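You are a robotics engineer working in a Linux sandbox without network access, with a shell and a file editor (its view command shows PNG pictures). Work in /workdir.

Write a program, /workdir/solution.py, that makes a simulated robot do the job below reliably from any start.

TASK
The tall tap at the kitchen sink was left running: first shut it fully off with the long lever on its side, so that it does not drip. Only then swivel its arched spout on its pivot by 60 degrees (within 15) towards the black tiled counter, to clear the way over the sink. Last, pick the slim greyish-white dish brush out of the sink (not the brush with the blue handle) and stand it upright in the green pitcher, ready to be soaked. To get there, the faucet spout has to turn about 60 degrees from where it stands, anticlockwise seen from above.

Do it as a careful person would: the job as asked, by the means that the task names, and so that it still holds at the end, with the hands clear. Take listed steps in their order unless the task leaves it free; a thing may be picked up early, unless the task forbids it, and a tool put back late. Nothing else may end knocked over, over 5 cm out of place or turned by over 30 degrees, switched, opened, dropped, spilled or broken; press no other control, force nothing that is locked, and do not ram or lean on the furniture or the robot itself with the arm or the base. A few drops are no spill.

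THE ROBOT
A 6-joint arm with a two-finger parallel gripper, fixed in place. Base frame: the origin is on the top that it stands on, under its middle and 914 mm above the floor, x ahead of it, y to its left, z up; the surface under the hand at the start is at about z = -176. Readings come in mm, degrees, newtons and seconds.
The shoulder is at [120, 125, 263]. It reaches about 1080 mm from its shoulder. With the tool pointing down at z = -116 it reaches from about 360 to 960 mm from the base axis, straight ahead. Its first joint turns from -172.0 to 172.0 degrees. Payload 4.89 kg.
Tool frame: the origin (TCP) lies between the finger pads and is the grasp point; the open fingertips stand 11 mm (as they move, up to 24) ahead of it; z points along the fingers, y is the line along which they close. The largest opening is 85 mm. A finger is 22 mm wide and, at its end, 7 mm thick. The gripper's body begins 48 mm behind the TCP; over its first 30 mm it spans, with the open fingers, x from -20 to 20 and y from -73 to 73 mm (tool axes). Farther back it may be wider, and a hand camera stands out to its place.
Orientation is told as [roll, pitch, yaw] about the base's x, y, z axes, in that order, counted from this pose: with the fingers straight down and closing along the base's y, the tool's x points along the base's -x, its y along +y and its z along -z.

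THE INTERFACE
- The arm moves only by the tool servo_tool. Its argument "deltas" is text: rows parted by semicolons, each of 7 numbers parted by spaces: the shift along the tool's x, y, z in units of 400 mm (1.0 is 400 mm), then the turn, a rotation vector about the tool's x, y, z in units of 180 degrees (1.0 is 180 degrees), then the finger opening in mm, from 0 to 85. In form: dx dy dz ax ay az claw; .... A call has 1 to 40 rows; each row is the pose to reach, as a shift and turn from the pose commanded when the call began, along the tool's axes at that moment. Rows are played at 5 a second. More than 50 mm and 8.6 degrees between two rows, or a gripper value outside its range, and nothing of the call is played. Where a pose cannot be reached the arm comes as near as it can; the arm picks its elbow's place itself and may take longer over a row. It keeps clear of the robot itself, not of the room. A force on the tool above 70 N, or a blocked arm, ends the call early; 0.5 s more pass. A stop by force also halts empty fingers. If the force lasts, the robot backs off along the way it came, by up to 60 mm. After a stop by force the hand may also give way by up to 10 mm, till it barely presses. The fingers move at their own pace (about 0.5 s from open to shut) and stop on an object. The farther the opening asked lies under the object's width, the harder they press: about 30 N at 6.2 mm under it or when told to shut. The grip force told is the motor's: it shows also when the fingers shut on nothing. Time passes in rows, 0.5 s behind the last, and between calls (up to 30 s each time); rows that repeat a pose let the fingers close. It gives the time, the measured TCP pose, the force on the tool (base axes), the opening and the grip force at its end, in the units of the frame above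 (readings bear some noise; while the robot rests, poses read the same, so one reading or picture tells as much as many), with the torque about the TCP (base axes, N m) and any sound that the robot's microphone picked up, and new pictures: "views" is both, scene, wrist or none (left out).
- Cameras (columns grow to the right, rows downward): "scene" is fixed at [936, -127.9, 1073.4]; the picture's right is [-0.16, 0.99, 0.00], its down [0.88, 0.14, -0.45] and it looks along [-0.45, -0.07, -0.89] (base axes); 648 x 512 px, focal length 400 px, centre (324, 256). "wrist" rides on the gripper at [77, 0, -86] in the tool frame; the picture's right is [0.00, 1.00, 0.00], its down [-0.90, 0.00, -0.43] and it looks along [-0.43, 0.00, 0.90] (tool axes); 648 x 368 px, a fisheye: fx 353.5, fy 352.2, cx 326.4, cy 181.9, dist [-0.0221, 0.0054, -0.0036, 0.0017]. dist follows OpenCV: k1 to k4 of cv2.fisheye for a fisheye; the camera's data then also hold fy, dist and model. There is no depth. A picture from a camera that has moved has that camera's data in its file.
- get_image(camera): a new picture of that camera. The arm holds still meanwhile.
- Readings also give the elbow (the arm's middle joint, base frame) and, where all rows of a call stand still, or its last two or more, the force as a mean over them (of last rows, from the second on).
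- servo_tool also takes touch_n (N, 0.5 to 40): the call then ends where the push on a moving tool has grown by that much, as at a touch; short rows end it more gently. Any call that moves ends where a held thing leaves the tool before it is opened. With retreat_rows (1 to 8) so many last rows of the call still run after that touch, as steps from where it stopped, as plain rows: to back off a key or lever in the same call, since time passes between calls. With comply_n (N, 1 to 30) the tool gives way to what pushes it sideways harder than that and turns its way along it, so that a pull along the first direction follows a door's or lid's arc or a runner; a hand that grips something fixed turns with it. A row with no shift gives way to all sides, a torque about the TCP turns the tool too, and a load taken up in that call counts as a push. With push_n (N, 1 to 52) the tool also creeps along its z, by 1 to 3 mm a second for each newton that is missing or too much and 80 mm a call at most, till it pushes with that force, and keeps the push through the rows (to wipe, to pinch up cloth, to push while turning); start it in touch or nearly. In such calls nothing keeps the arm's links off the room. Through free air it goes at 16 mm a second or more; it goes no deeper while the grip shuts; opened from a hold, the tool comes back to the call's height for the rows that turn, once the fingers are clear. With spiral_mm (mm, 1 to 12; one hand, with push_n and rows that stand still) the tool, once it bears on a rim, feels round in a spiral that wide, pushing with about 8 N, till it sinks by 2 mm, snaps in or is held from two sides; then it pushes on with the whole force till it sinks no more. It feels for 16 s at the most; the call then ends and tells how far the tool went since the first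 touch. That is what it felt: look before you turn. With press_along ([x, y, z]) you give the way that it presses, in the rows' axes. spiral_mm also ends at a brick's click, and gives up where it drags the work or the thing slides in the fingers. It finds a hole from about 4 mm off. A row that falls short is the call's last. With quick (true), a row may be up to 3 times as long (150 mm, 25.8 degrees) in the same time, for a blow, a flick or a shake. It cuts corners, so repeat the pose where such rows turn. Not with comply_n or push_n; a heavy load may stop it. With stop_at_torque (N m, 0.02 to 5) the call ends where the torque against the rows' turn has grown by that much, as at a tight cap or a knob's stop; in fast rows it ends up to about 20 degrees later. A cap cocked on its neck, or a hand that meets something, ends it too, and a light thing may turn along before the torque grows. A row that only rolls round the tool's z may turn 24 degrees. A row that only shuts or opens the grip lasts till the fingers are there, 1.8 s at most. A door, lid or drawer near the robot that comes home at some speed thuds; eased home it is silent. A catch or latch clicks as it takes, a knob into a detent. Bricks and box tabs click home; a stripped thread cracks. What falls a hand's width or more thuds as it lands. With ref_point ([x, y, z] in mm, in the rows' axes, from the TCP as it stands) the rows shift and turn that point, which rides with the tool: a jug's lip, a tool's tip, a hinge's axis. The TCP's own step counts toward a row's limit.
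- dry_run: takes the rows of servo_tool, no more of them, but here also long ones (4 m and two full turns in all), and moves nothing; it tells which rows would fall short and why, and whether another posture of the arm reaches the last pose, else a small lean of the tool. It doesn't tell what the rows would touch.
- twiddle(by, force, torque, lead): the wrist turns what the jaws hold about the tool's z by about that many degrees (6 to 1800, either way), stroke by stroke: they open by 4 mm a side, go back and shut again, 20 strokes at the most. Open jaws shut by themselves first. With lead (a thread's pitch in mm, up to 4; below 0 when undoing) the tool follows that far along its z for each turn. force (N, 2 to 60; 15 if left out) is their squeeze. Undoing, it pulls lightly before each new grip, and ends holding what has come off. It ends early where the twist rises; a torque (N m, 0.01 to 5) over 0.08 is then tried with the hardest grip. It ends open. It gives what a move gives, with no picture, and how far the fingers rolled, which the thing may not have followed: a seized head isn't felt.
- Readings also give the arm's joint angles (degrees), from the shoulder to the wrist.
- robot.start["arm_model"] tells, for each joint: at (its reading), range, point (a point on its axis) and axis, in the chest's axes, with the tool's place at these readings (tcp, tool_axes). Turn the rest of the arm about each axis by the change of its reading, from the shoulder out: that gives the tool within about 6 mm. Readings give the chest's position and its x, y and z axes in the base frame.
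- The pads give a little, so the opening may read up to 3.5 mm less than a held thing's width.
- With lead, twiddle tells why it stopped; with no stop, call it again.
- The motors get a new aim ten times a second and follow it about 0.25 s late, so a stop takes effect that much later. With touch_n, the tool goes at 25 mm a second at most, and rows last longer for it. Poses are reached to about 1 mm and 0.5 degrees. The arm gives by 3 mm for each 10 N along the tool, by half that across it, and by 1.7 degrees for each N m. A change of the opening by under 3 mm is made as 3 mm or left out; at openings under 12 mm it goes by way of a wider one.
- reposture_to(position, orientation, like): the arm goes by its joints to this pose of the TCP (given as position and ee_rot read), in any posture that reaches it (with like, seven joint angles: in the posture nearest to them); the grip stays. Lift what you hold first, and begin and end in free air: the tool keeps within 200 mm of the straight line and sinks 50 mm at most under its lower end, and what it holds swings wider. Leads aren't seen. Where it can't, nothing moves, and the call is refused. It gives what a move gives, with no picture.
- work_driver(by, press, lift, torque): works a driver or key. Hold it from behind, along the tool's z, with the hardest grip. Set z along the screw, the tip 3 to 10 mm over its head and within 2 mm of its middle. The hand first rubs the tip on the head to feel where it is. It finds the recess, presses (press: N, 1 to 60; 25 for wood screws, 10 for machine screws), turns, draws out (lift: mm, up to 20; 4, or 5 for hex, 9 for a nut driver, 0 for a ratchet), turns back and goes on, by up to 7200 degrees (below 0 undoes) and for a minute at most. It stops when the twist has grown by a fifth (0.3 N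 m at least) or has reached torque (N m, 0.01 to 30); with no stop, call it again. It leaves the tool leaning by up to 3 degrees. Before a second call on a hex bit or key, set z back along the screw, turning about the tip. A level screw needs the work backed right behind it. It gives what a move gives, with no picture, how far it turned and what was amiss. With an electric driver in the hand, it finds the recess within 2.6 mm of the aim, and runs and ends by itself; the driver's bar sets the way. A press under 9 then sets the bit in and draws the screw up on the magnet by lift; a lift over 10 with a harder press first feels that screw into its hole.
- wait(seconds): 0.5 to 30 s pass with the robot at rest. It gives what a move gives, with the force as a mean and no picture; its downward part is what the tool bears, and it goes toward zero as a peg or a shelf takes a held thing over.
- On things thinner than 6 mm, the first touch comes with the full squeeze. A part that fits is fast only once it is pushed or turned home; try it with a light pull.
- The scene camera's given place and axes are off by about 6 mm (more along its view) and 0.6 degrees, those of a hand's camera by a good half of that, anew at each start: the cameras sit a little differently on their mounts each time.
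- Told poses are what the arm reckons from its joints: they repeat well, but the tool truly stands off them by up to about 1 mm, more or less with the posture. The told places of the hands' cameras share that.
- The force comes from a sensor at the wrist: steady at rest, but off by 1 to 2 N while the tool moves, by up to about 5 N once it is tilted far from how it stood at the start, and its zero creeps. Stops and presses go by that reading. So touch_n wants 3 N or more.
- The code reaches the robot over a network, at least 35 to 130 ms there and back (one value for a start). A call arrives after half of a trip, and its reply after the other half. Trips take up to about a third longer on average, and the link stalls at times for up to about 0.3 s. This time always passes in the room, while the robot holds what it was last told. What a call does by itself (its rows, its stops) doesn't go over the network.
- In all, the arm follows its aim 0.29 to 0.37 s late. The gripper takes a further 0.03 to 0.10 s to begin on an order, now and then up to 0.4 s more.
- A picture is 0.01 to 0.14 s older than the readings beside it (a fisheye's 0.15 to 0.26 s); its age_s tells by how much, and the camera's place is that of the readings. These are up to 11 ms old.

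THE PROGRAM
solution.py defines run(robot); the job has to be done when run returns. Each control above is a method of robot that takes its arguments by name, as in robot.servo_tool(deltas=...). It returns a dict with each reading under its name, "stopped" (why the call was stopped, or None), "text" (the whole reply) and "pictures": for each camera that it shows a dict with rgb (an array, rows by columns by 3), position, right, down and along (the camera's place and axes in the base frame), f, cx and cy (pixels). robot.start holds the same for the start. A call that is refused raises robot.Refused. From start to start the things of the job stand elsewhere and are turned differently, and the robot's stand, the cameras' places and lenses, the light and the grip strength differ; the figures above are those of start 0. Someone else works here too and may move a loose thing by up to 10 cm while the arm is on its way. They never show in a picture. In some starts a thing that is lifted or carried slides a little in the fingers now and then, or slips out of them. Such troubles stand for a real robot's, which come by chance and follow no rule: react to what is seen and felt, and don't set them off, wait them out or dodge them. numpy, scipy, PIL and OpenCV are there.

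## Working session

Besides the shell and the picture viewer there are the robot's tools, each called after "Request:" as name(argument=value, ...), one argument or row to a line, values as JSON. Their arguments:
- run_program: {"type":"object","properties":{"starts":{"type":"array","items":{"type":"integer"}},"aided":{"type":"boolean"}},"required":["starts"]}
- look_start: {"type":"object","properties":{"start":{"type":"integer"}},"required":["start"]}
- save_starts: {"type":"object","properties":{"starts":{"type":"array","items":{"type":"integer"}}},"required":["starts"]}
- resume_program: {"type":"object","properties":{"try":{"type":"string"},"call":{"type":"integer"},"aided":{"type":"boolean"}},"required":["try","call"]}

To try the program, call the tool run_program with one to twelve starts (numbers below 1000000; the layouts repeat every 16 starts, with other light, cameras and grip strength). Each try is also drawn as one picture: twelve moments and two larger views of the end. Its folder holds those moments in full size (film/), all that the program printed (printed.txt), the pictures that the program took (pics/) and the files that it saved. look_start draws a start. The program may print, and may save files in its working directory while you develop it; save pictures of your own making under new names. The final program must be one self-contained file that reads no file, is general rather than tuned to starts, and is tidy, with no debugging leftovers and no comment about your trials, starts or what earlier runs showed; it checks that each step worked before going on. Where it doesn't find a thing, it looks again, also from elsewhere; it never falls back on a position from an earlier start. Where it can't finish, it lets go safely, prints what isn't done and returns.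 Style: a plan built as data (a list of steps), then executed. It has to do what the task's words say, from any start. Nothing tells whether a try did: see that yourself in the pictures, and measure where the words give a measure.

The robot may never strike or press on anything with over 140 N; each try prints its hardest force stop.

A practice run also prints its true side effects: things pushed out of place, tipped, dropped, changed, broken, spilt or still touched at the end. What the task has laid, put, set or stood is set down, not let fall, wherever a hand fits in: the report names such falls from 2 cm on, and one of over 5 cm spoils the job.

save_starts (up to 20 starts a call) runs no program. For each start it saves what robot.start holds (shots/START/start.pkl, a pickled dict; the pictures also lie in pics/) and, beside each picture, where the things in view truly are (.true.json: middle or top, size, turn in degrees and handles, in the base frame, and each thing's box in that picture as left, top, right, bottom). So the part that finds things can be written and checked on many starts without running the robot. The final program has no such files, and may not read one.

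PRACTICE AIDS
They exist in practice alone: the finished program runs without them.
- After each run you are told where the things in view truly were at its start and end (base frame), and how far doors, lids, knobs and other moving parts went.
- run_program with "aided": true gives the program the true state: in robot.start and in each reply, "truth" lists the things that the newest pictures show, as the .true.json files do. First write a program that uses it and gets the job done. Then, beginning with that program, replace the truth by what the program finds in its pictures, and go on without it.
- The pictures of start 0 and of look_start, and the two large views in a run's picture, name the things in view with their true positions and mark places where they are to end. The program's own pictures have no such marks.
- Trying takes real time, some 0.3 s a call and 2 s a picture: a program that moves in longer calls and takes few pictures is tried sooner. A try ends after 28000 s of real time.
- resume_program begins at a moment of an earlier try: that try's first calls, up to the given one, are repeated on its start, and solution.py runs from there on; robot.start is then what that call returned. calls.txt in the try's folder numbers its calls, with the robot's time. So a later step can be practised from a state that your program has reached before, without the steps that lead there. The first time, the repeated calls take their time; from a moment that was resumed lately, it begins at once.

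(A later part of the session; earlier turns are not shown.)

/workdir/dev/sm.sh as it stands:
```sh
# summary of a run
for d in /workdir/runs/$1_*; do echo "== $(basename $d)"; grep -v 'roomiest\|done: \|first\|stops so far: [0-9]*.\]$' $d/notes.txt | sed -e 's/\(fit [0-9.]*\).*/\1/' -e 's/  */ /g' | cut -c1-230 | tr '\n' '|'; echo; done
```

Request:
run_program(
  starts=[19,21,100,101,102,103,104,105,106,107,108,109],
)

```text
start 19: the program ran to its end; ended at 148 s after 68 calls; force stops 0; side effects: none; picture: runs/013_start19/film.png
truly, at the start (base frame, mm): faucet lever middle [517.0, -396.0, 82.0], turned to 45.0 degrees (shut 0.0, open 45.0); faucet spout middle [610.0, -276.0, 315.0], turned to 0.0 degrees (shut 0.0, open 60.0); dish brush middle [692.0, -190.0, -166.0], turned -90.0 degrees; stoneware pitcher middle [849.0, -150.0, -85.0], turned 51.0 degrees; jade plant middle [301.0, -495.0, 492.0], turned -90.0 degrees; sink window right sash middle [292.0, -618.0, 718.0], turned to 0.0 degrees (shut 0.0, open 40.0); sink window right crank middle [110.0, -555.0, 355.0], turned to 0.0 degrees (shut 0.0, open 720.0)
truly, at the end (base frame, mm): faucet lever middle [517.0, -390.0, 84.0], turned to 0.0 degrees (shut 0.0, open 45.0); faucet spout middle [514.0, -329.0, 315.0], turned to 57.6 degrees (shut 0.0, open 60.0); dish brush middle [888.0, -210.0, -35.0], turned -29.0 degrees; stoneware pitcher middle [912.0, -199.0, -85.0], turned 47.0 degrees; soap dispenser pump middle [885.0, -400.0, 168.0], slid to -0.0 (shut 0.0, open 13.0); soap dispenser middle [875.0, -400.0, 78.0], turned 180.0 degrees; soap tray middle [830.0, -400.0, 14.0], turned -90.0 degrees; mint plant middle [681.0, -500.0, 412.0], turned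 -90.0 degrees; pothos cutting middle [941.0, -475.0, 426.0], turned -90.0 degrees; sink stopper middle [1005.0, -400.0, 19.0], turned -90.0 degrees; bottle brush middle [1164.0, -401.0, 123.0], turned -49.0 degrees
truly, parts that move: faucet lever turns from 0 (shut) to 45 (open) degrees: 45 at the start, -0 to 45 on the way, 0 at the end; faucet spout turns from 0 (shut) to 60 (open) degrees: 0 at the start, 0 to 57.6 on the way, 57.6 at the end; sink window right sash turns from 0 (shut) to 40 (open) degrees: 0 at the start, 0 to 0 on the way, 0 at the end; sink window right crank turns from 0 (shut) to 720 (open) degrees: 0 at the start, 0 to 0 on the way, 0 at the end; drinking water lever turns from 0 (shut) to 60 (open) degrees: 0 at the start, 0 to 0 on the way, 0 at the end; soap dispenser pump slides from 0 (shut) to 13 (open) mm: -0 at the start, -0 to -0 on the way, -0 at the end; sink window left crank turns from 0 (shut) to 720 (open) degrees: 0 at the start, 0 to 0 on the way, 0 at the end

start 21: the program ran to its end; ended at 143 s after 67 calls; force stops 0; side effects: none; picture: runs/013_start21/film.png
truly, at the start (base frame, mm): faucet lever middle [85.0, -646.0, 82.0], turned to 45.0 degrees (shut 0.0, open 45.0); faucet spout middle [236.0, -627.0, 315.0], turned to 0.0 degrees (shut 0.0, open 60.0); dish brush middle [355.0, -624.0, -166.0], turned -135.0 degrees; stoneware pitcher middle [518.0, -777.0, -85.0], turned 171.0 degrees
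truly, at the end (base frame, mm): faucet lever middle [90.0, -641.0, 84.0], turned to 0.0 degrees (shut 0.0, open 45.0); faucet spout middle [129.0, -596.0, 315.0], turned to 58.7 degrees (shut 0.0, open 60.0); dish brush middle [534.0, -769.0, -35.0], turned -60.0 degrees; stoneware pitcher middle [518.0, -777.0, -85.0], turned 171.0 degrees; soap dispenser pump middle [343.0, -909.0, 168.0], slid to -0.0 (shut 0.0, open 13.0); soap dispenser middle [336.0, -902.0, 78.0], turned 135.0 degrees; soap tray middle [304.0, -870.0, 14.0], turned -135.0 degrees; pothos cutting middle [330.0, -1002.0, 426.0], turned -135.0 degrees; sink stopper middle [428.0, -993.0, 19.0], turned -135.0 degrees; mint plant middle [128.0, -835.0, 412.0], turned -135.0 degrees; bottle brush middle [539.0, -1107.0, 123.0], turned -94.0 degrees
truly, parts that move: faucet lever turns from 0 (shut) to 45 (open) degrees: 45 at the start, -0 to 45 on the way, 0 at the end; faucet spout turns from 0 (shut) to 60 (open) degrees: 0 at the start, 0 to 58.7 on the way, 58.7 at the end; drinking water lever turns from 0 (shut) to 60 (open) degrees: 0 at the start, 0 to 0 on the way, 0 at the end; soap dispenser pump slides from 0 (shut) to 13 (open) mm: -0 at the start, -0 to -0 on the way, -0 at the end; right tip-out tray turns from 0 (shut) to 40 (open) degrees: -0 at the start, -0 to -0 on the way, -0 at the end; sink window left crank turns from 0 (shut) to 720 (open) degrees: 0 at the start, 0 to 0 on the way, 0 at the end

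start 100: the program ran to its end; ended at 140 s after 67 calls; force stops 0; side effects: none; picture: runs/013_start100/film.png
truly, at the start (base frame, mm): faucet lever middle [517.0, -396.0, 82.0], turned to 45.0 degrees (shut 0.0, open 45.0); faucet spout middle [610.0, -276.0, 315.0], turned to 0.0 degrees (shut 0.0, open 60.0); dish brush middle [692.0, -190.0, -166.0], turned -90.0 degrees; stoneware pitcher middle [935.0, -148.0, -85.0], turned -58.0 degrees; jade plant middle [301.0, -495.0, 492.0], turned -90.0 degrees; sink window right sash middle [292.0, -618.0, 718.0], turned to 0.0 degrees (shut 0.0, open 40.0); sink window right crank middle [110.0, -555.0, 355.0], turned to 0.0 degrees (shut 0.0, open 720.0)
truly, at the end (base frame, mm): faucet lever middle [517.0, -390.0, 84.0], turned to 0.0 degrees (shut 0.0, open 45.0); faucet spout middle [514.0, -329.0, 315.0], turned to 57.8 degrees (shut 0.0, open 60.0); dish brush middle [921.0, -131.0, -35.0], turned -14.0 degrees; stoneware pitcher middle [935.0, -148.0, -85.0], turned -58.0 degrees; soap dispenser pump middle [885.0, -400.0, 168.0], slid to -0.0 (shut 0.0, open 13.0); soap dispenser middle [875.0, -400.0, 78.0], turned 180.0 degrees; soap tray middle [830.0, -400.0, 14.0], turned -90.0 degrees; pothos cutting middle [941.0, -476.0, 426.0], turned -90.0 degrees; sink stopper middle [1005.0, -400.0, 19.0], turned -90.0 degrees; mint plant middle [681.0, -500.0, 412.0], turned -90.0 degrees
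truly, parts that move: faucet lever turns from 0 (shut) to 45 (open) degrees: 45 at the start, -0 to 45 on the way, 0 at the end; faucet spout turns from 0 (shut) to 60 (open) degrees: 0 at the start, 0 to 57.8 on the way, 57.8 at the end; sink window right sash turns from 0 (shut) to 40 (open) degrees: 0 at the start, 0 to 0 on the way, 0 at the end; sink window right crank turns from 0 (shut) to 720 (open) degrees: 0 at the start, 0 to 0 on the way, 0 at the end; drinking water lever turns from 0 (shut) to 60 (open) degrees: 0 at the start, 0 to 0 on the way, 0 at the end; soap dispenser pump slides from 0 (shut) to 13 (open) mm: -0 at the start, -0 to -0 on the way, -0 at the end; sink window left crank turns from 0 (shut) to 720 (open) degrees: 0 at the start, 0 to 0 on the way, 0 at the end

start 101: the program ran to its end; ended at 144 s after 67 calls; force stops 0; side effects: none; picture: runs/013_start101/film.png
truly, at the start (base frame, mm): faucet lever middle [85.0, -646.0, 82.0], turned to 45.0 degrees (shut 0.0, open 45.0); faucet spout middle [236.0, -627.0, 315.0], turned to 0.0 degrees (shut 0.0, open 60.0); dish brush middle [355.0, -624.0, -166.0], turned -135.0 degrees; stoneware pitcher middle [518.0, -777.0, -85.0], turned 171.0 degrees; jade plant middle [-137.0, -563.0, 492.0], turned -135.0 degrees; mint plant middle [128.0, -835.0, 412.0], turned -135.0 degrees
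truly, at the end (base frame, mm): faucet lever middle [90.0, -641.0, 84.0], turned to 0.0 degrees (shut 0.0, open 45.0); faucet spout middle [129.0, -596.0, 315.0], turned to 58.4 degrees (shut 0.0, open 60.0); dish brush middle [533.0, -773.0, -35.0], turned -59.0 degrees; stoneware pitcher middle [518.0, -777.0, -85.0], turned 171.0 degrees; soap dispenser pump middle [343.0, -909.0, 168.0], slid to -0.0 (shut 0.0, open 13.0); soap dispenser middle [336.0, -902.0, 78.0], turned 135.0 degrees; soap tray middle [304.0, -870.0, 14.0], turned -135.0 degrees; pothos cutting middle [330.0, -1002.0, 426.0], turned -135.0 degrees; sink stopper middle [428.0, -993.0, 19.0], turned -135.0 degrees; mint plant middle [128.0, -835.0, 412.0], turned -135.0 degrees; bottle brush middle [539.0, -1107.0, 123.0], turned -94.0 degrees
truly, parts that move: faucet lever turns from 0 (shut) to 45 (open) degrees: 45 at the start, -0 to 45 on the way, 0 at the end; faucet spout turns from 0 (shut) to 60 (open) degrees: 0 at the start, 0 to 58.4 on the way, 58.4 at the end; drinking water lever turns from 0 (shut) to 60 (open) degrees: 0 at the start, 0 to 0 on the way, 0 at the end; soap dispenser pump slides from 0 (shut) to 13 (open) mm: -0 at the start, -0 to -0 on the way, -0 at the end; sink window right crank turns from 0 (shut) to 720 (open) degrees: 0 at the start, 0 to 0 on the way, 0 at the end; right tip-out tray turns from 0 (shut) to 40 (open) degrees: -0 at the start, -0 to -0 on the way, -0 at the end; sink window left crank turns from 0 (shut) to 720 (open) degrees: 0 at the start, 0 to 0 on the way, 0 at the end

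start 102: the program ran to its end; ended at 175 s after 86 calls; force stops 0; side effects: none; picture: runs/013_start102/film.png
truly, at the start (base frame, mm): faucet lever middle [85.0, -575.0, 82.0], turned to 45.0 degrees (shut 0.0, open 45.0); faucet spout middle [236.0, -556.0, 315.0], turned to 0.0 degrees (shut 0.0, open 60.0); dish brush middle [355.0, -553.0, -166.0], turned -135.0 degrees; stoneware pitcher middle [472.0, -716.0, -85.0], turned -10.0 degrees
truly, at the end (base frame, mm): faucet lever middle [90.0, -570.0, 84.0], turned to 0.0 degrees (shut 0.0, open 45.0); faucet spout middle [128.0, -526.0, 315.0], turned to 59.0 degrees (shut 0.0, open 60.0); dish brush middle [450.0, -707.0, -35.0], turned -74.0 degrees; stoneware pitcher middle [472.0, -716.0, -85.0], turned -10.0 degrees; soap dispenser pump middle [343.0, -838.0, 168.0], slid to -0.0 (shut 0.0, open 13.0); soap dispenser middle [336.0, -831.0, 78.0], turned 135.0 degrees; soap tray middle [304.0, -799.0, 14.0], turned -135.0 degrees; mint plant middle [128.0, -765.0, 412.0], turned -135.0 degrees; pothos cutting middle [330.0, -931.0, 426.0], turned -135.0 degrees; sink stopper middle [428.0, -923.0, 19.0], turned -135.0 degrees; bottle brush middle [539.0, -1036.0, 123.0], turned -94.0 degrees
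truly, parts that move: faucet lever turns from 0 (shut) to 45 (open) degrees: 45 at the start, -0 to 45 on the way, 0 at the end; faucet spout turns from 0 (shut) to 60 (open) degrees: 0 at the start, 0 to 59 on the way, 59 at the end; drinking water lever turns from 0 (shut) to 60 (open) degrees: 0 at the start, 0 to 0 on the way, 0 at the end; soap dispenser pump slides from 0 (shut) to 13 (open) mm: -0 at the start, -0 to -0 on the way, -0 at the end; sink window left crank turns from 0 (shut) to 720 (open) degrees: 0 at the start, 0 to 0 on the way, 0 at the end

start 103: the program ran to its end; ended at 224 s after 107 calls; force stops 0; side effects: none; picture: runs/013_start103/film.png
truly, at the start (base frame, mm): faucet lever middle [517.0, -396.0, 82.0], turned to 45.0 degrees (shut 0.0, open 45.0); faucet spout middle [610.0, -276.0, 315.0], turned to 0.0 degrees (shut 0.0, open 60.0); dish brush middle [692.0, -190.0, -166.0], turned -90.0 degrees; stoneware pitcher middle [828.0, -71.0, -85.0], turned 5.0 degrees
truly, at the end (base frame, mm): faucet lever middle [517.0, -390.0, 84.0], turned to 0.0 degrees (shut 0.0, open 45.0); faucet spout middle [513.0, -330.0, 315.0], turned to 58.1 degrees (shut 0.0, open 60.0); dish brush middle [831.0, -80.0, -39.0], turned 164.0 degrees; stoneware pitcher middle [829.0, -70.0, -85.0], turned 5.0 degrees; soap dispenser pump middle [885.0, -400.0, 168.0], slid to -0.0 (shut 0.0, open 13.0); soap dispenser middle [875.0, -400.0, 78.0], turned 180.0 degrees
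truly, parts that move: faucet lever turns from 0 (shut) to 45 (open) degrees: 45 at the start, -0 to 45 on the way, 0 at the end; faucet spout turns from 0 (shut) to 60 (open) degrees: 0 at the start, -0.1 to 58.1 on the way, 58.1 at the end; drinking water lever turns from 0 (shut) to 60 (open) degrees: 0 at the start, 0 to 0 on the way, 0 at the end; soap dispenser pump slides from 0 (shut) to 13 (open) mm: -0 at the start, -0 to -0 on the way, -0 at the end; sink window right crank turns from 0 (shut) to 720 (open) degrees: 0 at the start, 0 to 0 on the way, 0 at the end; sink window right sash turns from 0 (shut) to 40 (open) degrees: 0 at the start, 0 to 0 on the way, 0 at the end; right tip-out tray turns from 0 (shut) to 40 (open) degrees: -0 at the start, -0 to -0 on the way, -0 at the end

start 104: the program ran to its end; ended at 137 s after 67 calls; force stops 0; side effects: none; picture: runs/013_start104/film.png
truly, at the start (base frame, mm): faucet lever middle [517.0, -396.0, 82.0], turned to 45.0 degrees (shut 0.0, open 45.0); faucet spout middle [610.0, -276.0, 315.0], turned to 0.0 degrees (shut 0.0, open 60.0); dish brush middle [692.0, -190.0, -166.0], turned -90.0 degrees; stoneware pitcher middle [845.0, -152.0, -85.0], turned 40.0 degrees
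truly, at the end (base frame, mm): faucet lever middle [517.0, -390.0, 84.0], turned to 0.1 degrees (shut 0.0, open 45.0); faucet spout middle [514.0, -329.0, 315.0], turned to 57.8 degrees (shut 0.0, open 60.0); dish brush middle [820.0, -162.0, -35.0], turned -30.0 degrees; stoneware pitcher middle [845.0, -152.0, -85.0], turned 40.0 degrees; soap dispenser pump middle [885.0, -400.0, 168.0], slid to -0.0 (shut 0.0, open 13.0); soap dispenser middle [875.0, -400.0, 78.0], turned 180.0 degrees; soap tray middle [830.0, -400.0, 14.0], turned -90.0 degrees; mint plant middle [681.0, -500.0, 412.0], turned -90.0 degrees; pothos cutting middle [941.0, -475.0, 426.0], turned -90.0 degrees
truly, parts that move: faucet lever turns from 0 (shut) to 45 (open) degrees: 45 at the start, -0 to 45 on the way, 0.1 at the end; faucet spout turns from 0 (shut) to 60 (open) degrees: 0 at the start, 0 to 57.8 on the way, 57.8 at the end; drinking water lever turns from 0 (shut) to 60 (open) degrees: 0 at the start, 0 to 0 on the way, 0 at the end; soap dispenser pump slides from 0 (shut) to 13 (open) mm: -0 at the start, -0 to -0 on the way, -0 at the end; sink window right sash turns from 0 (shut) to 40 (open) degrees: 0 at the start, 0 to 0 on the way, 0 at the end; sink window left crank turns from 0 (shut) to 720 (open) degrees: 0 at the start, 0 to 0 on the way, 0 at the end

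start 105: the program ran to its end; ended at 294 s after 152 calls; force stops 0; side effects: jade broken; picture: runs/013_start105/film.png
truly, at the start (base frame, mm): faucet lever middle [517.0, -396.0, 82.0], turned to 45.0 degrees (shut 0.0, open 45.0); faucet spout middle [610.0, -276.0, 315.0], turned to 0.0 degrees (shut 0.0, open 60.0); dish brush middle [692.0, -190.0, -166.0], turned -90.0 degrees; stoneware pitcher middle [824.0, -138.0, -85.0], turned 180.0 degrees; jade plant middle [299.0, -494.0, 492.0], turned -95.0 degrees; sink window right sash middle [292.0, -618.0, 718.0], turned to 0.0 degrees (shut 0.0, open 40.0); paper towel roll middle [-210.0, -395.0, 651.0], turned to 0.0 degrees (shut 0.0, open 360.0)
truly, at the end (base frame, mm): faucet lever middle [517.0, -390.0, 84.0], turned to 0.0 degrees (shut 0.0, open 45.0); faucet spout middle [513.0, -330.0, 315.0], turned to 58.4 degrees (shut 0.0, open 60.0); dish brush middle [692.0, -194.0, -166.0], turned -84.0 degrees; stoneware pitcher middle [824.0, -138.0, -85.0], turned 180.0 degrees
truly, parts that move: faucet lever turns from 0 (shut) to 45 (open) degrees: 45 at the start, -0 to 45 on the way, 0 at the end; faucet spout turns from 0 (shut) to 60 (open) degrees: 0 at the start, -22.7 to 58.4 on the way, 58.4 at the end; sink window right sash turns from 0 (shut) to 40 (open) degrees: 0 at the start, 0 to 0 on the way, 0 at the end; paper towel roll turns from 0 (shut) to 360 (open) degrees: 0 at the start, 0 to 0 on the way, 0 at the end; drinking water lever turns from 0 (shut) to 60 (open) degrees: 0 at the start, 0 to 0 on the way, 0 at the end; soap dispenser pump slides from 0 (shut) to 13 (open) mm: -0 at the start, -0 to -0 on the way, -0 at the end; sink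 window right crank turns from 0 (shut) to 720 (open) degrees: 0 at the start, 0 to 0 on the way, 0 at the end; right tip-out tray turns from 0 (shut) to 40 (open) degrees: -0 at the start, -0 to -0 on the way, -0 at the end

start 106: the program ran to its end; ended at 146 s after 69 calls; force stops 0; side effects: none; picture: runs/013_start106/film.png
truly, at the start (base frame, mm): faucet lever middle [517.0, -396.0, 82.0], turned to 45.0 degrees (shut 0.0, open 45.0); faucet spout middle [610.0, -276.0, 315.0], turned to 0.0 degrees (shut 0.0, open 60.0); dish brush middle [692.0, -190.0, -166.0], turned -90.0 degrees; stoneware pitcher middle [836.0, -216.0, -85.0], turned 75.0 degrees; jade plant middle [301.0, -495.0, 492.0], turned -90.0 degrees; mint plant middle [681.0, -500.0, 412.0], turned -90.0 degrees
truly, at the end (base frame, mm): faucet lever middle [517.0, -390.0, 84.0], turned to 0.0 degrees (shut 0.0, open 45.0); faucet spout middle [513.0, -330.0, 315.0], turned to 58.1 degrees (shut 0.0, open 60.0); dish brush middle [824.0, -229.0, -35.0], turned -45.0 degrees; stoneware pitcher middle [836.0, -216.0, -85.0], turned 75.0 degrees; soap dispenser pump middle [885.0, -400.0, 168.0], slid to -0.0 (shut 0.0, open 13.0); soap dispenser middle [875.0, -400.0, 78.0], turned 180.0 degrees; mint plant middle [681.0, -500.0, 412.0], turned -90.0 degrees; soap tray middle [830.0, -400.0, 14.0], turned -90.0 degrees; pothos cutting middle [941.0, -476.0, 426.0], turned -90.0 degrees; sink stopper middle [1005.0, -400.0, 19.0], turned -90.0 degrees
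truly, parts that move: faucet lever turns from 0 (shut) to 45 (open) degrees: 45 at the start, -0 to 45 on the way, 0 at the end; faucet spout turns from 0 (shut) to 60 (open) degrees: 0 at the start, 0 to 58.1 on the way, 58.1 at the end; drinking water lever turns from 0 (shut) to 60 (open) degrees: 0 at the start, 0 to 0 on the way, 0 at the end; soap dispenser pump slides from 0 (shut) to 13 (open) mm: -0 at the start, -0 to -0 on the way, -0 at the end; sink window right sash turns from 0 (shut) to 40 (open) degrees: 0 at the start, 0 to 0 on the way, 0 at the end

start 107: the program ran to its end; ended at 149 s after 67 calls; force stops 0; side effects: none; picture: runs/013_start107/film.png
truly, at the start (base frame, mm): faucet lever middle [517.0, -396.0, 82.0], turned to 45.0 degrees (shut 0.0, open 45.0); faucet spout middle [610.0, -276.0, 315.0], turned to 0.0 degrees (shut 0.0, open 60.0); dish brush middle [692.0, -190.0, -166.0], turned -90.0 degrees; stoneware pitcher middle [930.0, -73.0, -85.0], turned 95.0 degrees; jade plant middle [301.0, -495.0, 492.0], turned -90.0 degrees; sink window right sash middle [292.0, -618.0, 718.0], turned to 0.0 degrees (shut 0.0, open 40.0); sink window right crank middle [110.0, -555.0, 355.0], turned to 0.0 degrees (shut 0.0, open 720.0)
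truly, at the end (base frame, mm): faucet lever middle [517.0, -390.0, 84.0], turned to 0.0 degrees (shut 0.0, open 45.0); faucet spout middle [514.0, -329.0, 315.0], turned to 57.7 degrees (shut 0.0, open 60.0); dish brush middle [918.0, -88.0, -35.0], turned -17.0 degrees; stoneware pitcher middle [930.0, -73.0, -85.0], turned 95.0 degrees; soap dispenser pump middle [885.0, -400.0, 168.0], slid to -0.0 (shut 0.0, open 13.0); soap dispenser middle [875.0, -400.0, 78.0], turned 180.0 degrees; soap tray middle [830.0, -400.0, 14.0], turned -90.0 degrees
truly, parts that move: faucet lever turns from 0 (shut) to 45 (open) degrees: 45 at the start, -0 to 45 on the way, 0 at the end; faucet spout turns from 0 (shut) to 60 (open) degrees: 0 at the start, -0.2 to 57.7 on the way, 57.7 at the end; sink window right sash turns from 0 (shut) to 40 (open) degrees: 0 at the start, 0 to 0 on the way, 0 at the end; sink window right crank turns from 0 (shut) to 720 (open) degrees: 0 at the start, 0 to 0 on the way, 0 at the end; drinking water lever turns from 0 (shut) to 60 (open) degrees: 0 at the start, 0 to 0 on the way, 0 at the end; soap dispenser pump slides from 0 (shut) to 13 (open) mm: -0 at the start, -0 to -0 on the way, -0 at the end

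start 108: the program ran to its end; ended at 143 s after 68 calls; force stops 0; side effects: none; picture: runs/013_start108/film.png
truly, at the start (base frame, mm): faucet lever middle [517.0, -396.0, 82.0], turned to 45.0 degrees (shut 0.0, open 45.0); faucet spout middle [610.0, -276.0, 315.0], turned to 0.0 degrees (shut 0.0, open 60.0); dish brush middle [692.0, -190.0, -166.0], turned -90.0 degrees; stoneware pitcher middle [884.0, -69.0, -85.0], turned 152.0 degrees; jade plant middle [301.0, -495.0, 492.0], turned -90.0 degrees; sink window right sash middle [292.0, -618.0, 718.0], turned to 0.0 degrees (shut 0.0, open 40.0); sink window right crank middle [110.0, -555.0, 355.0], turned to 0.0 degrees (shut 0.0, open 720.0); mint plant middle [681.0, -500.0, 412.0], turned -90.0 degrees
truly, at the end (base frame, mm): faucet lever middle [517.0, -390.0, 84.0], turned to 0.0 degrees (shut 0.0, open 45.0); faucet spout middle [513.0, -330.0, 315.0], turned to 58.1 degrees (shut 0.0, open 60.0); dish brush middle [905.0, -80.0, -35.0], turned 1.0 degrees; stoneware pitcher middle [884.0, -69.0, -85.0], turned 152.0 degrees; soap dispenser pump middle [885.0, -400.0, 168.0], slid to -0.0 (shut 0.0, open 13.0); soap dispenser middle [875.0, -400.0, 78.0], turned 180.0 degrees; soap tray middle [830.0, -400.0, 14.0], turned -90.0 degrees
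truly, parts that move: faucet lever turns from 0 (shut) to 45 (open) degrees: 45 at the start, -0 to 45 on the way, 0 at the end; faucet spout turns from 0 (shut) to 60 (open) degrees: 0 at the start, -0.3 to 58.1 on the way, 58.1 at the end; sink window right sash turns from 0 (shut) to 40 (open) degrees: 0 at the start, 0 to 0 on the way, 0 at the end; sink window right crank turns from 0 (shut) to 720 (open) degrees: 0 at the start, 0 to 0 on the way, 0 at the end; drinking water lever turns from 0 (shut) to 60 (open) degrees: 0 at the start, 0 to 0 on the way, 0 at the end; soap dispenser pump slides from 0 (shut) to 13 (open) mm: -0 at the start, -0 to -0 on the way, -0 at the end

start 109: the program ran to its end; ended at 139 s after 68 calls; force stops 0; side effects: none; picture: runs/013_start109/film.png
truly, at the start (base frame, mm): faucet lever middle [517.0, -396.0, 82.0], turned to 45.0 degrees (shut 0.0, open 45.0); faucet spout middle [610.0, -276.0, 315.0], turned to 0.0 degrees (shut 0.0, open 60.0); dish brush middle [692.0, -190.0, -166.0], turned -90.0 degrees; stoneware pitcher middle [888.0, -177.0, -85.0], turned -126.0 degrees; jade plant middle [301.0, -495.0, 492.0], turned -90.0 degrees; sink window right crank middle [110.0, -555.0, 355.0], turned to 0.0 degrees (shut 0.0, open 720.0); sink window right sash middle [292.0, -618.0, 718.0], turned to 0.0 degrees (shut 0.0, open 40.0)
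truly, at the end (base frame, mm): faucet lever middle [517.0, -390.0, 84.0], turned to 0.0 degrees (shut 0.0, open 45.0); faucet spout middle [513.0, -330.0, 315.0], turned to 58.4 degrees (shut 0.0, open 60.0); dish brush middle [899.0, -158.0, -35.0], turned -14.0 degrees; stoneware pitcher middle [888.0, -177.0, -85.0], turned -126.0 degrees; soap dispenser pump middle [885.0, -400.0, 168.0], slid to -0.0 (shut 0.0, open 13.0); soap dispenser middle [875.0, -400.0, 78.0], turned 180.0 degrees; soap tray middle [830.0, -400.0, 14.0], turned -90.0 degrees; mint plant middle [681.0, -500.0, 412.0], turned -90.0 degrees; sink stopper middle [1005.0, -400.0, 19.0], turned -90.0 degrees
truly, parts that move: faucet lever turns from 0 (shut) to 45 (open) degrees: 45 at the start, -0 to 45 on the way, 0 at the end; faucet spout turns from 0 (shut) to 60 (open) degrees: 0 at the start, 0 to 58.4 on the way, 58.4 at the end; sink window right crank turns from 0 (shut) to 720 (open) degrees: 0 at the start, 0 to 0 on the way, 0 at the end; sink window right sash turns from 0 (shut) to 40 (open) degrees: 0 at the start, 0 to 0 on the way, 0 at the end; drinking water lever turns from 0 (shut) to 60 (open) degrees: 0 at the start, 0 to 0 on the way, 0 at the end; soap dispenser pump slides from 0 (shut) to 13 (open) mm: -0 at the start, -0 to -0 on the way, -0 at the end; sink window left crank turns from 0 (shut) to 720 (open) degrees: 0 at the start, 0 to 0 on the way, 0 at the end
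```

```bash
cd /workdir/dev; sh sm.sh 013
```

```text
== 013_start100
 8 fit 0.74| 19 lever 0.0 0.27| 28 spout 58.0 0.25| 31 brush 0.92 [ 90.5 334. -173.7] [ -0. -99.9 3.3] next 0.40| 31 pitcher 0.75 [315. 259. 0.]| 34 pitcher 0.71 [316. 259. 0.]| 37 lying 0.97 0.78 [-0.2] [0.] -2.5| 40 lying 0.95 0.82 [0.] [0.2] -0.5| 43 floor False True [ 0.2 -0.1 0.7]| 49 held 0.99 [19.] [0.2] [0.]| 52 pitcher 0.74 [315. 260. 0.]| 55 held 1.00 [21.] [0.] [0.]| 59 seated [-13. 1.6 3.2]| 61 mouth 0.96 111| 67 pitcher 0.62 [318. 261. 0.]| 67 stands 0.170|
== 013_start101
 8 fit 0.79| 19 lever -1.0 0.30| 28 spout 58.5 0.25| 31 brush 0.94 [ 90.5 334. -173.7] [ -0. -99.9 3.3] next 0.41| 31 pitcher 0.74 [328. 219. 0.]| 34 pitcher 0.73 [327. 218. 0.]| 37 lying 0.99 0.80 [-0.2] [-0.2] -3.5| 40 lying 0.97 0.76 [0.] [0.2] -2.0| 43 floor False True [0.6 1.7 2.1]| 49 held 0.99 [19.] [0.] [0.5]| 52 pitcher 0.76 [327. 220. 0.]| 55 held 1.00 [15.] [0.] [0.5]| 59 seated [-11.5 2.8 5.4]| 61 mouth 0.82 100| 67 pitcher 0.59 [328. 219. 0.]| 67 stands 0.165|
== 013_start102
 8 fit 0.75| 19 lever -0.5 0.29| 28 spout 59.5 0.26| 31 brush 1.03 [ 90.5 332.5 -173.8] [ -0. -99.9 3.3] next 0.42| 31 pitcher 0.85 [264. 153. 0.]| 34 pitcher 0.74 [265. 153. 0.]| 37 lying 0.88 0.79 [-0.5] [0.8] -3.0| 40 lying 0.96 0.65 [-0.2] [0.] -0.5| 43 floor False True [ 0.7 0.6 -0.2]| 46 !! ['stopped in row 5: the held thing left the tool; the commanded pose is now the measured one']| 46 pick up the brush: the hand did not get where it was sent (stopped in row 5: the held thing left the tool; the commanded pose is now the measured one)| 50 brush 0.85 [ 92. 335.5 -173.6] [ -0. -99.9 3.2] next 0.43| 50 pitcher 0.78 [264. 152. 0.]| 53 pitcher 0.74 [265. 152. 0.]| 56 lying 0.95 0.83 [-0.5] [0.5] -0.5| 59 lying 0.96 0.79 [-0.2] [0.]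 -1.5| 62 floor False True [ 0. 0. -0.5]| 68 held 1.00 [16.] [-0.5] [0.5]| 71 pitcher 0.76 [263. 154. 0.]| 74 held 1.00 [14.] [0.] [0.5]| 78 seated [-9.2 6.2 1.3]| 80 mouth 0.86 121| 86 pitcher 0.68 [266. 154. 0.]| 86 stands 0.166|
== 013_start103
 8 fit 0.75| 19 lever -1.0 0.27| 28 spout 58.5 0.24| 31 brush 0.74 [ 90.5 331. -173.9] [ -0. -99.9 3.4] next 0.31| 31 pitcher 0.68 [197. 312. 0.]| 34 pitcher 0.67 [197. 315. 0.]| 37 lying 1.00 0.82 [-1.] [0.5] -7.5| 40 lying 0.99 0.54 [0.] [-0.2] -2.0| 43 floor False True [-0.2 -0.2 -0.1]| 47 pick up the brush: there is no room to lay the brush down| 49 held 0.95 [2.] [-0.2] [0.]| 52 pitcher 0.78 [197. 317. 0.]| 52 set the brush down in the pitcher: there is no room for the hand over the pitcher| 55 pitcher 0.77 [197. 317. 0.]| 55 set the brush down in the pitcher: there is no room for the hand over the pitcher| 58 pitcher 0.78 [197. 317. 0.]| 58 set the brush down in the pitcher: there is no room for the hand over the pitcher| 58 find the brush and the pitcher: there is no room to lay the brush down| 59 !! ['heard: thud, thud']| 63 floor False True [-0.2 0.1 8.8]| 66 pick up the brush: the brush is not between the fingers| 70 brush 0.67 [ 205.8 201.6 -175.2] [-91.3 -40.7 3.2] next 0.32| 70 pitcher 0.63 [198. 314. 0.]| 74 pitcher 0.65 [199. 317. 0.]| 77 lying 1.00 0.68 [-2.8] [0.] -3.5| 80 lying 1.00 0.74 [0.] [-0.2] -1.0| 83 floor False True [-0.7 -0.6 2. ]| 89 held 0.96 [19.] [-0.2] [0.5]| 92 pitcher 0.79 [197. 317. 0.]| 95 held 1.00 [19.] [0.] [0.]| 99 seated [-10.3 3.5 -0.5]|101 mouth 1.00 118|107 pitcher 0.72 [199. 317. 0.]|107 stands 0.108|
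== 013_start104
 8 fit 0.80| 19 lever -0.5 0.29| 28 spout 58.0 0.26| 31 brush 0.84 [ 90.5 335.5 -173.6] [ -0. -99.9 3.2] next 0.43| 31 pitcher 0.74 [220. 222. 0.]| 34 pitcher 0.66 [220. 221. 0.]| 37 lying 0.95 0.87 [-0.2] [0.5] 0.0| 40 lying 0.96 0.86 [0.5] [-0.5] -1.0| 43 floor False True [0.8 0.9 0.3]| 49 held 1.00 [19.] [-0.5] [0.5]| 52 pitcher 0.84 [219. 222. 0.]| 55 held 1.00 [14.] [0.] [0.]| 59 seated [-11.7 6.3 3.2]| 61 mouth 1.00 114| 67 pitcher 0.74 [222. 224. 0.]| 67 stands 0.161|
== 013_start105
 1 !! ['heard: crash']| 8 fit 0.69| 19 lever -1.0 0.27| 24 swivel the spout by 60 degrees: the spout is not between the fingers| 27 spout -20.0 0.15| 36 spout 58.5 0.26| 39 brush 0.59 [ 75.6 330.5 -173.9] [ 10.4 -99.4 3.4] next 0.37| 39 pitcher 0.89 [238. 251. 0.]| 39 stands 0.000| 42 brush 0.54 [ 78.3 328.5 -174. ] [ 7.8 -99.6 3.5] next 0.26| 42 pitcher 0.81 [236. 251. 0.]| 42 stands 0.000| 45 brush 0.64 [ 79.1 326.3 -174.1] [ 10.4 -99.4 3.5] next 0.36| 45 pitcher 0.80 [236. 251. 0.]| 48 lying 0.96 0.87 [-2.8] [-0.2] -7.5| 49 pick up the brush: the hand met something on its way to the brush| 53 brush 0.64 [ 75.8 329. -174. ] [ 10.4 -99.4 3.4] next 0.27| 53 pitcher 0.85 [238. 251. 0.]| 56 pitcher 0.76 [237. 251. 0.]| 59 lying 0.97 0.87 [0.8] [-0.2] -4.5| 60 pick up the brush: the hand met something on its way to the brush| 64 brush 0.59 [ 75.6 330.5 -173.9] [ 10.4 -99.4 3.4] next 0.43| 64 pitcher 0.85 [238. 251. 0.]| 64 stands 0.000| 67 brush 0.54 [ 78.4 327. -174.1] [ 7.8 -99.6 3.5] next 0.24| 67 pitcher 0.75 [238. 251. 0.]| 67 stands 0.000| 72 brush 0.52 [ 77.2 329.2 -174. ] [ 10.4 -99.4 3.4] next 0.32| 72 pitcher 0.77 [236. 251. 0.]| 72 stands 0.000| 75 brush 0.52 [ 77.1 330.7 -173.9] [ 10.4 -99.4 3.4] next 0.22| 75 pitcher 0.87 [238. 251. 0.]| 75 stands 0.000| 78 brush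 0.70 [ 75.9 327.5 -174. ] [ 10.4 -99.4 3.5] next 0.38| 78 pitcher 0.89 [238. 251. 0.]| 81 pitcher 0.81 [237. 251. 0.]| 84 lying 0.94 0.85 [0.5] [-0.8] -6.0| 85 pick up the brush: the hand met something on its way to the brush| 89 brush 0.68 [ 75.8 329. -174. ] [ 10.4 -99.4 3.4] next 0.32| 89 pitcher 0.84 [238. 251. 0.]| 92 pitcher 0.76 [238. 251. 0.]| 95 lying 0.97 0.86 [0.5] [-0.8] -4.5| 96 pick up the brush: the hand met something on its way to the brush|102 brush 0.57 [ 75.8 329. -174. ] [ 10.4 -99.4 3.4] next 0.39|102 pitcher 0.88 [238. 251. 0.]|102 stands 0.000|105 brush 0.58 [ 78.3 328.5 -174. ] [ 7.8 -99.6 3.5] next 0.26|105 pitcher 0.78 [237. 251. 0.]|105 stands 0.000|108 brush 0.59 [ 78.9 327.8 -174. ] [ 10.4 -99.4 3.5] next 0.32|108 pitcher 0.77 [237. 251. 0.]|108 stands 0.000|111 brush 0.54 [ 75.8 329. -174. ] [ 10.4 -99.4 3.4] next 0.25|111 pitcher 0.88 [238. 251. 0.]|111 stands 0.000|114 brush 0.52 [ 75.8 329. -174. ] [ 10.4 -99.4 3.4] next 0.32|114 pitcher 0.84 [238. 251. 0.]|114 stands 0.000|117 brush 0.44 [ 76.6 331.4 -173.8] [ 7.8 -99.6 3.3] next 0.30|117 pitcher 0.75 [238. 251. 0.]|117 stands 0.000|120 brush 0.63 [ 78.9 327.8 -174. ] [ 10.4 -99.4 3.5] next 0.35|120 pitcher 0.77 [238. 251. 0.]|123 lying 0.95 0.85 [-2.8] [-0.8] -6.0|124 pick up the brush: the hand met something on its way to the brush|130 brush 0.61 [ 76.1 326. -174.1] [ 10.4 -99.4 3.6] next 0.37|130 pitcher 0.86 [238. 251. 0.]|130 stands 0.000|133 brush 0.49 [ 78.2 330. -173.9] [ 7.8 -99.6 3.4] next 0.23|133 pitcher 0.77 [237. 251. 0.]|133 stands 0.000|136 brush 0.53 [ 78.6 330.8 -173.9] [ 10.4 -99.4 3.4] next 0.30|136 pitcher 0.77 [237. 251. 0.]|136 stands 0.000|139 brush 0.60 [ 77.2 329.2 -174. ] [ 10.4 -99.4 3.4] next 0.33|139 pitcher 0.87 [238. 251. 0.]|139 stands 0.000|142 brush 0.62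 [ 75.8 329. -174. ] [ 10.4 -99.4 3.4] next 0.32|142 pitcher 0.85 [239. 251. 0.]|142 stands 0.000|145 brush 0.42 [ 78.4 327. -174.1] [ 7.8 -99.6 3.5] next 0.26|145 pitcher 0.77 [237. 252. 0.]|145 stands 0.000|148 brush 0.56 [ 77.2 329.2 -174. ] [ 10.4 -99.4 3.4] next 0.23|148 pitcher 0.80 [237. 250. 0.]|148 stands 0.000|151 brush 0.39 [ 75.6 330.5 -173.9] [ 10.4 -99.4 3.4] next 0.25|151 pitcher 0.87 [238. 251. 0.]|151 stands 0.000|152 NOT DONE: find the brush and the pitcher; pick up the brush; set the brush down in the pitcher; leave the brush standing in the pitcher|
== 013_start106
 8 fit 0.77| 19 lever -0.5 0.28| 28 spout 58.5 0.25| 31 brush 0.97 [ 89. 332.5 -173.8] [ -0. -99.9 3.3] next 0.42| 31 pitcher 0.74 [222. 151. 0.]| 34 pitcher 0.65 [222. 149. 0.]| 37 lying 0.99 0.83 [0.5] [0.5] -4.0| 40 lying 0.98 0.78 [0.] [0.] -1.5| 43 floor False True [ 0.7 -0. 0.4]| 49 held 1.00 [15.] [0.] [0.5]| 52 pitcher 0.82 [221. 153. 0.]| 57 held 1.00 [15.] [0.] [0.]| 61 seated [-8.1 8.6 1.4]| 63 mouth 0.85 117| 69 pitcher 0.64 [222. 152. 0.]| 69 stands 0.176|
== 013_start107
 8 fit 0.84| 19 lever -0.5 0.28| 28 spout 58.0 0.25| 31 brush 0.94 [ 90.5 334. -173.7] [ -0. -99.9 3.3] next 0.42| 31 pitcher 0.88 [325. 293. 0.]| 34 pitcher 0.89 [325. 292. 0.]| 37 lying 0.98 0.85 [0.8] [0.] -1.5| 40 lying 0.98 0.73 [-0.5] [0.2] -1.5| 43 floor False True [0.7 0.4 0.7]| 49 held 0.99 [17.] [-0.2] [0.]| 52 pitcher 0.83 [324. 292. 0.]| 55 held 1.00 [16.] [0.] [-0.5]| 59 seated [-12.2 6.1 3. ]| 61 mouth 0.99 111| 67 pitcher 0.80 [327. 294. 0.]| 67 stands 0.150|
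== 013_start108
 8 fit 0.80| 19 lever -1.0 0.27| 28 spout 58.5 0.22| 31 brush 0.78 [ 92. 334. -173.7] [ -0. -99.9 3.3] next 0.59| 31 pitcher 0.87 [300. 310. 0.]| 34 pitcher 0.87 [299. 310. 0.]| 37 lying 0.96 0.85 [-0.2] [0.5] -2.0| 40 lying 0.95 0.74 [-0.5] [-0.2] -1.5| 43 floor False True [ 1.1 -0.3 1.5]| 49 held 0.99 [21.] [0.] [-1.]| 53 pitcher 0.79 [298. 309. 0.]| 56 held 1.00 [16.] [-0.2] [0.]| 60 seated [-12.5 -0.8 4.5]| 62 mouth 0.98 112| 68 pitcher 0.76 [301. 309. 0.]| 68 stands 0.165|
== 013_start109
 8 fit 0.77| 19 lever -1.0 0.27| 28 spout 58.5 0.25| 31 brush 0.87 [ 90.5 334. -173.7] [ -0. -99.9 3.3] next 0.37| 31 pitcher 0.77 [294. 229. 0.]| 34 pitcher 0.71 [295. 229. 0.]| 37 lying 0.98 0.83 [0.5] [0.] -2.0| 40 lying 0.97 0.77 [0.] [0.2] -1.0| 43 floor False True [ 1.1 -0.4 0.9]| 49 held 0.99 [17.] [0.] [1.]| 52 pitcher 0.76 [294. 229. 0.]| 56 held 1.00 [17.] [-0.2] [0.5]| 60 seated [-10.5 5.3 1.7]| 62 mouth 0.98 99| 68 pitcher 0.69 [296. 229. 0.]| 68 stands 0.170|
== 013_start19
 8 fit 0.81| 19 lever 0.0 0.29| 28 spout 57.5 0.24| 31 brush 1.15 [ 89. 334. -173.7] [ -0. -99.9 3.3] next 0.52| 31 pitcher 0.84 [227. 221. 0.]| 34 pitcher 0.82 [226. 221. 0.]| 37 lying 0.99 0.90 [1.2] [0.] -2.0| 40 lying 0.93 0.83 [0.2] [0.5] -0.5| 43 floor False True [0.8 0.3 0.2]| 49 held 0.97 [20.] [-0.2] [0.5]| 53 pitcher 0.71 [287. 173. 0.]| 56 held 1.00 [20.] [-0.2] [-0.5]| 60 seated [-12.2 5.3 2.6]| 62 mouth 1.00 105| 68 pitcher 0.74 [291. 175. 0.]| 68 stands 0.162|
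== 013_start21
 8 fit 0.83| 19 lever -1.5 0.28| 28 spout 59.0 0.25| 31 brush 0.82 [ 90.5 335.5 -173.6] [ -0. -99.9 3.2] next 0.34| 31 pitcher 0.80 [326. 218. 0.]| 34 pitcher 0.80 [326. 218. 0.]| 37 lying 0.98 0.79 [0.2] [0.2] -2.0| 40 lying 0.99 0.77 [-0.2] [-0.2] -1.0| 43 floor False True [ 0.8 -0.3 0.8]| 49 held 1.00 [19.] [0.] [-0.5]| 52 pitcher 0.77 [327. 219. 0.]| 55 held 1.00 [16.] [-0.5] [0.5]| 59 seated [-11.3 4.8 2.4]| 61 mouth 0.98 107| 67 pitcher 0.71 [328. 223. 0.]| 67 stands 0.162|
```

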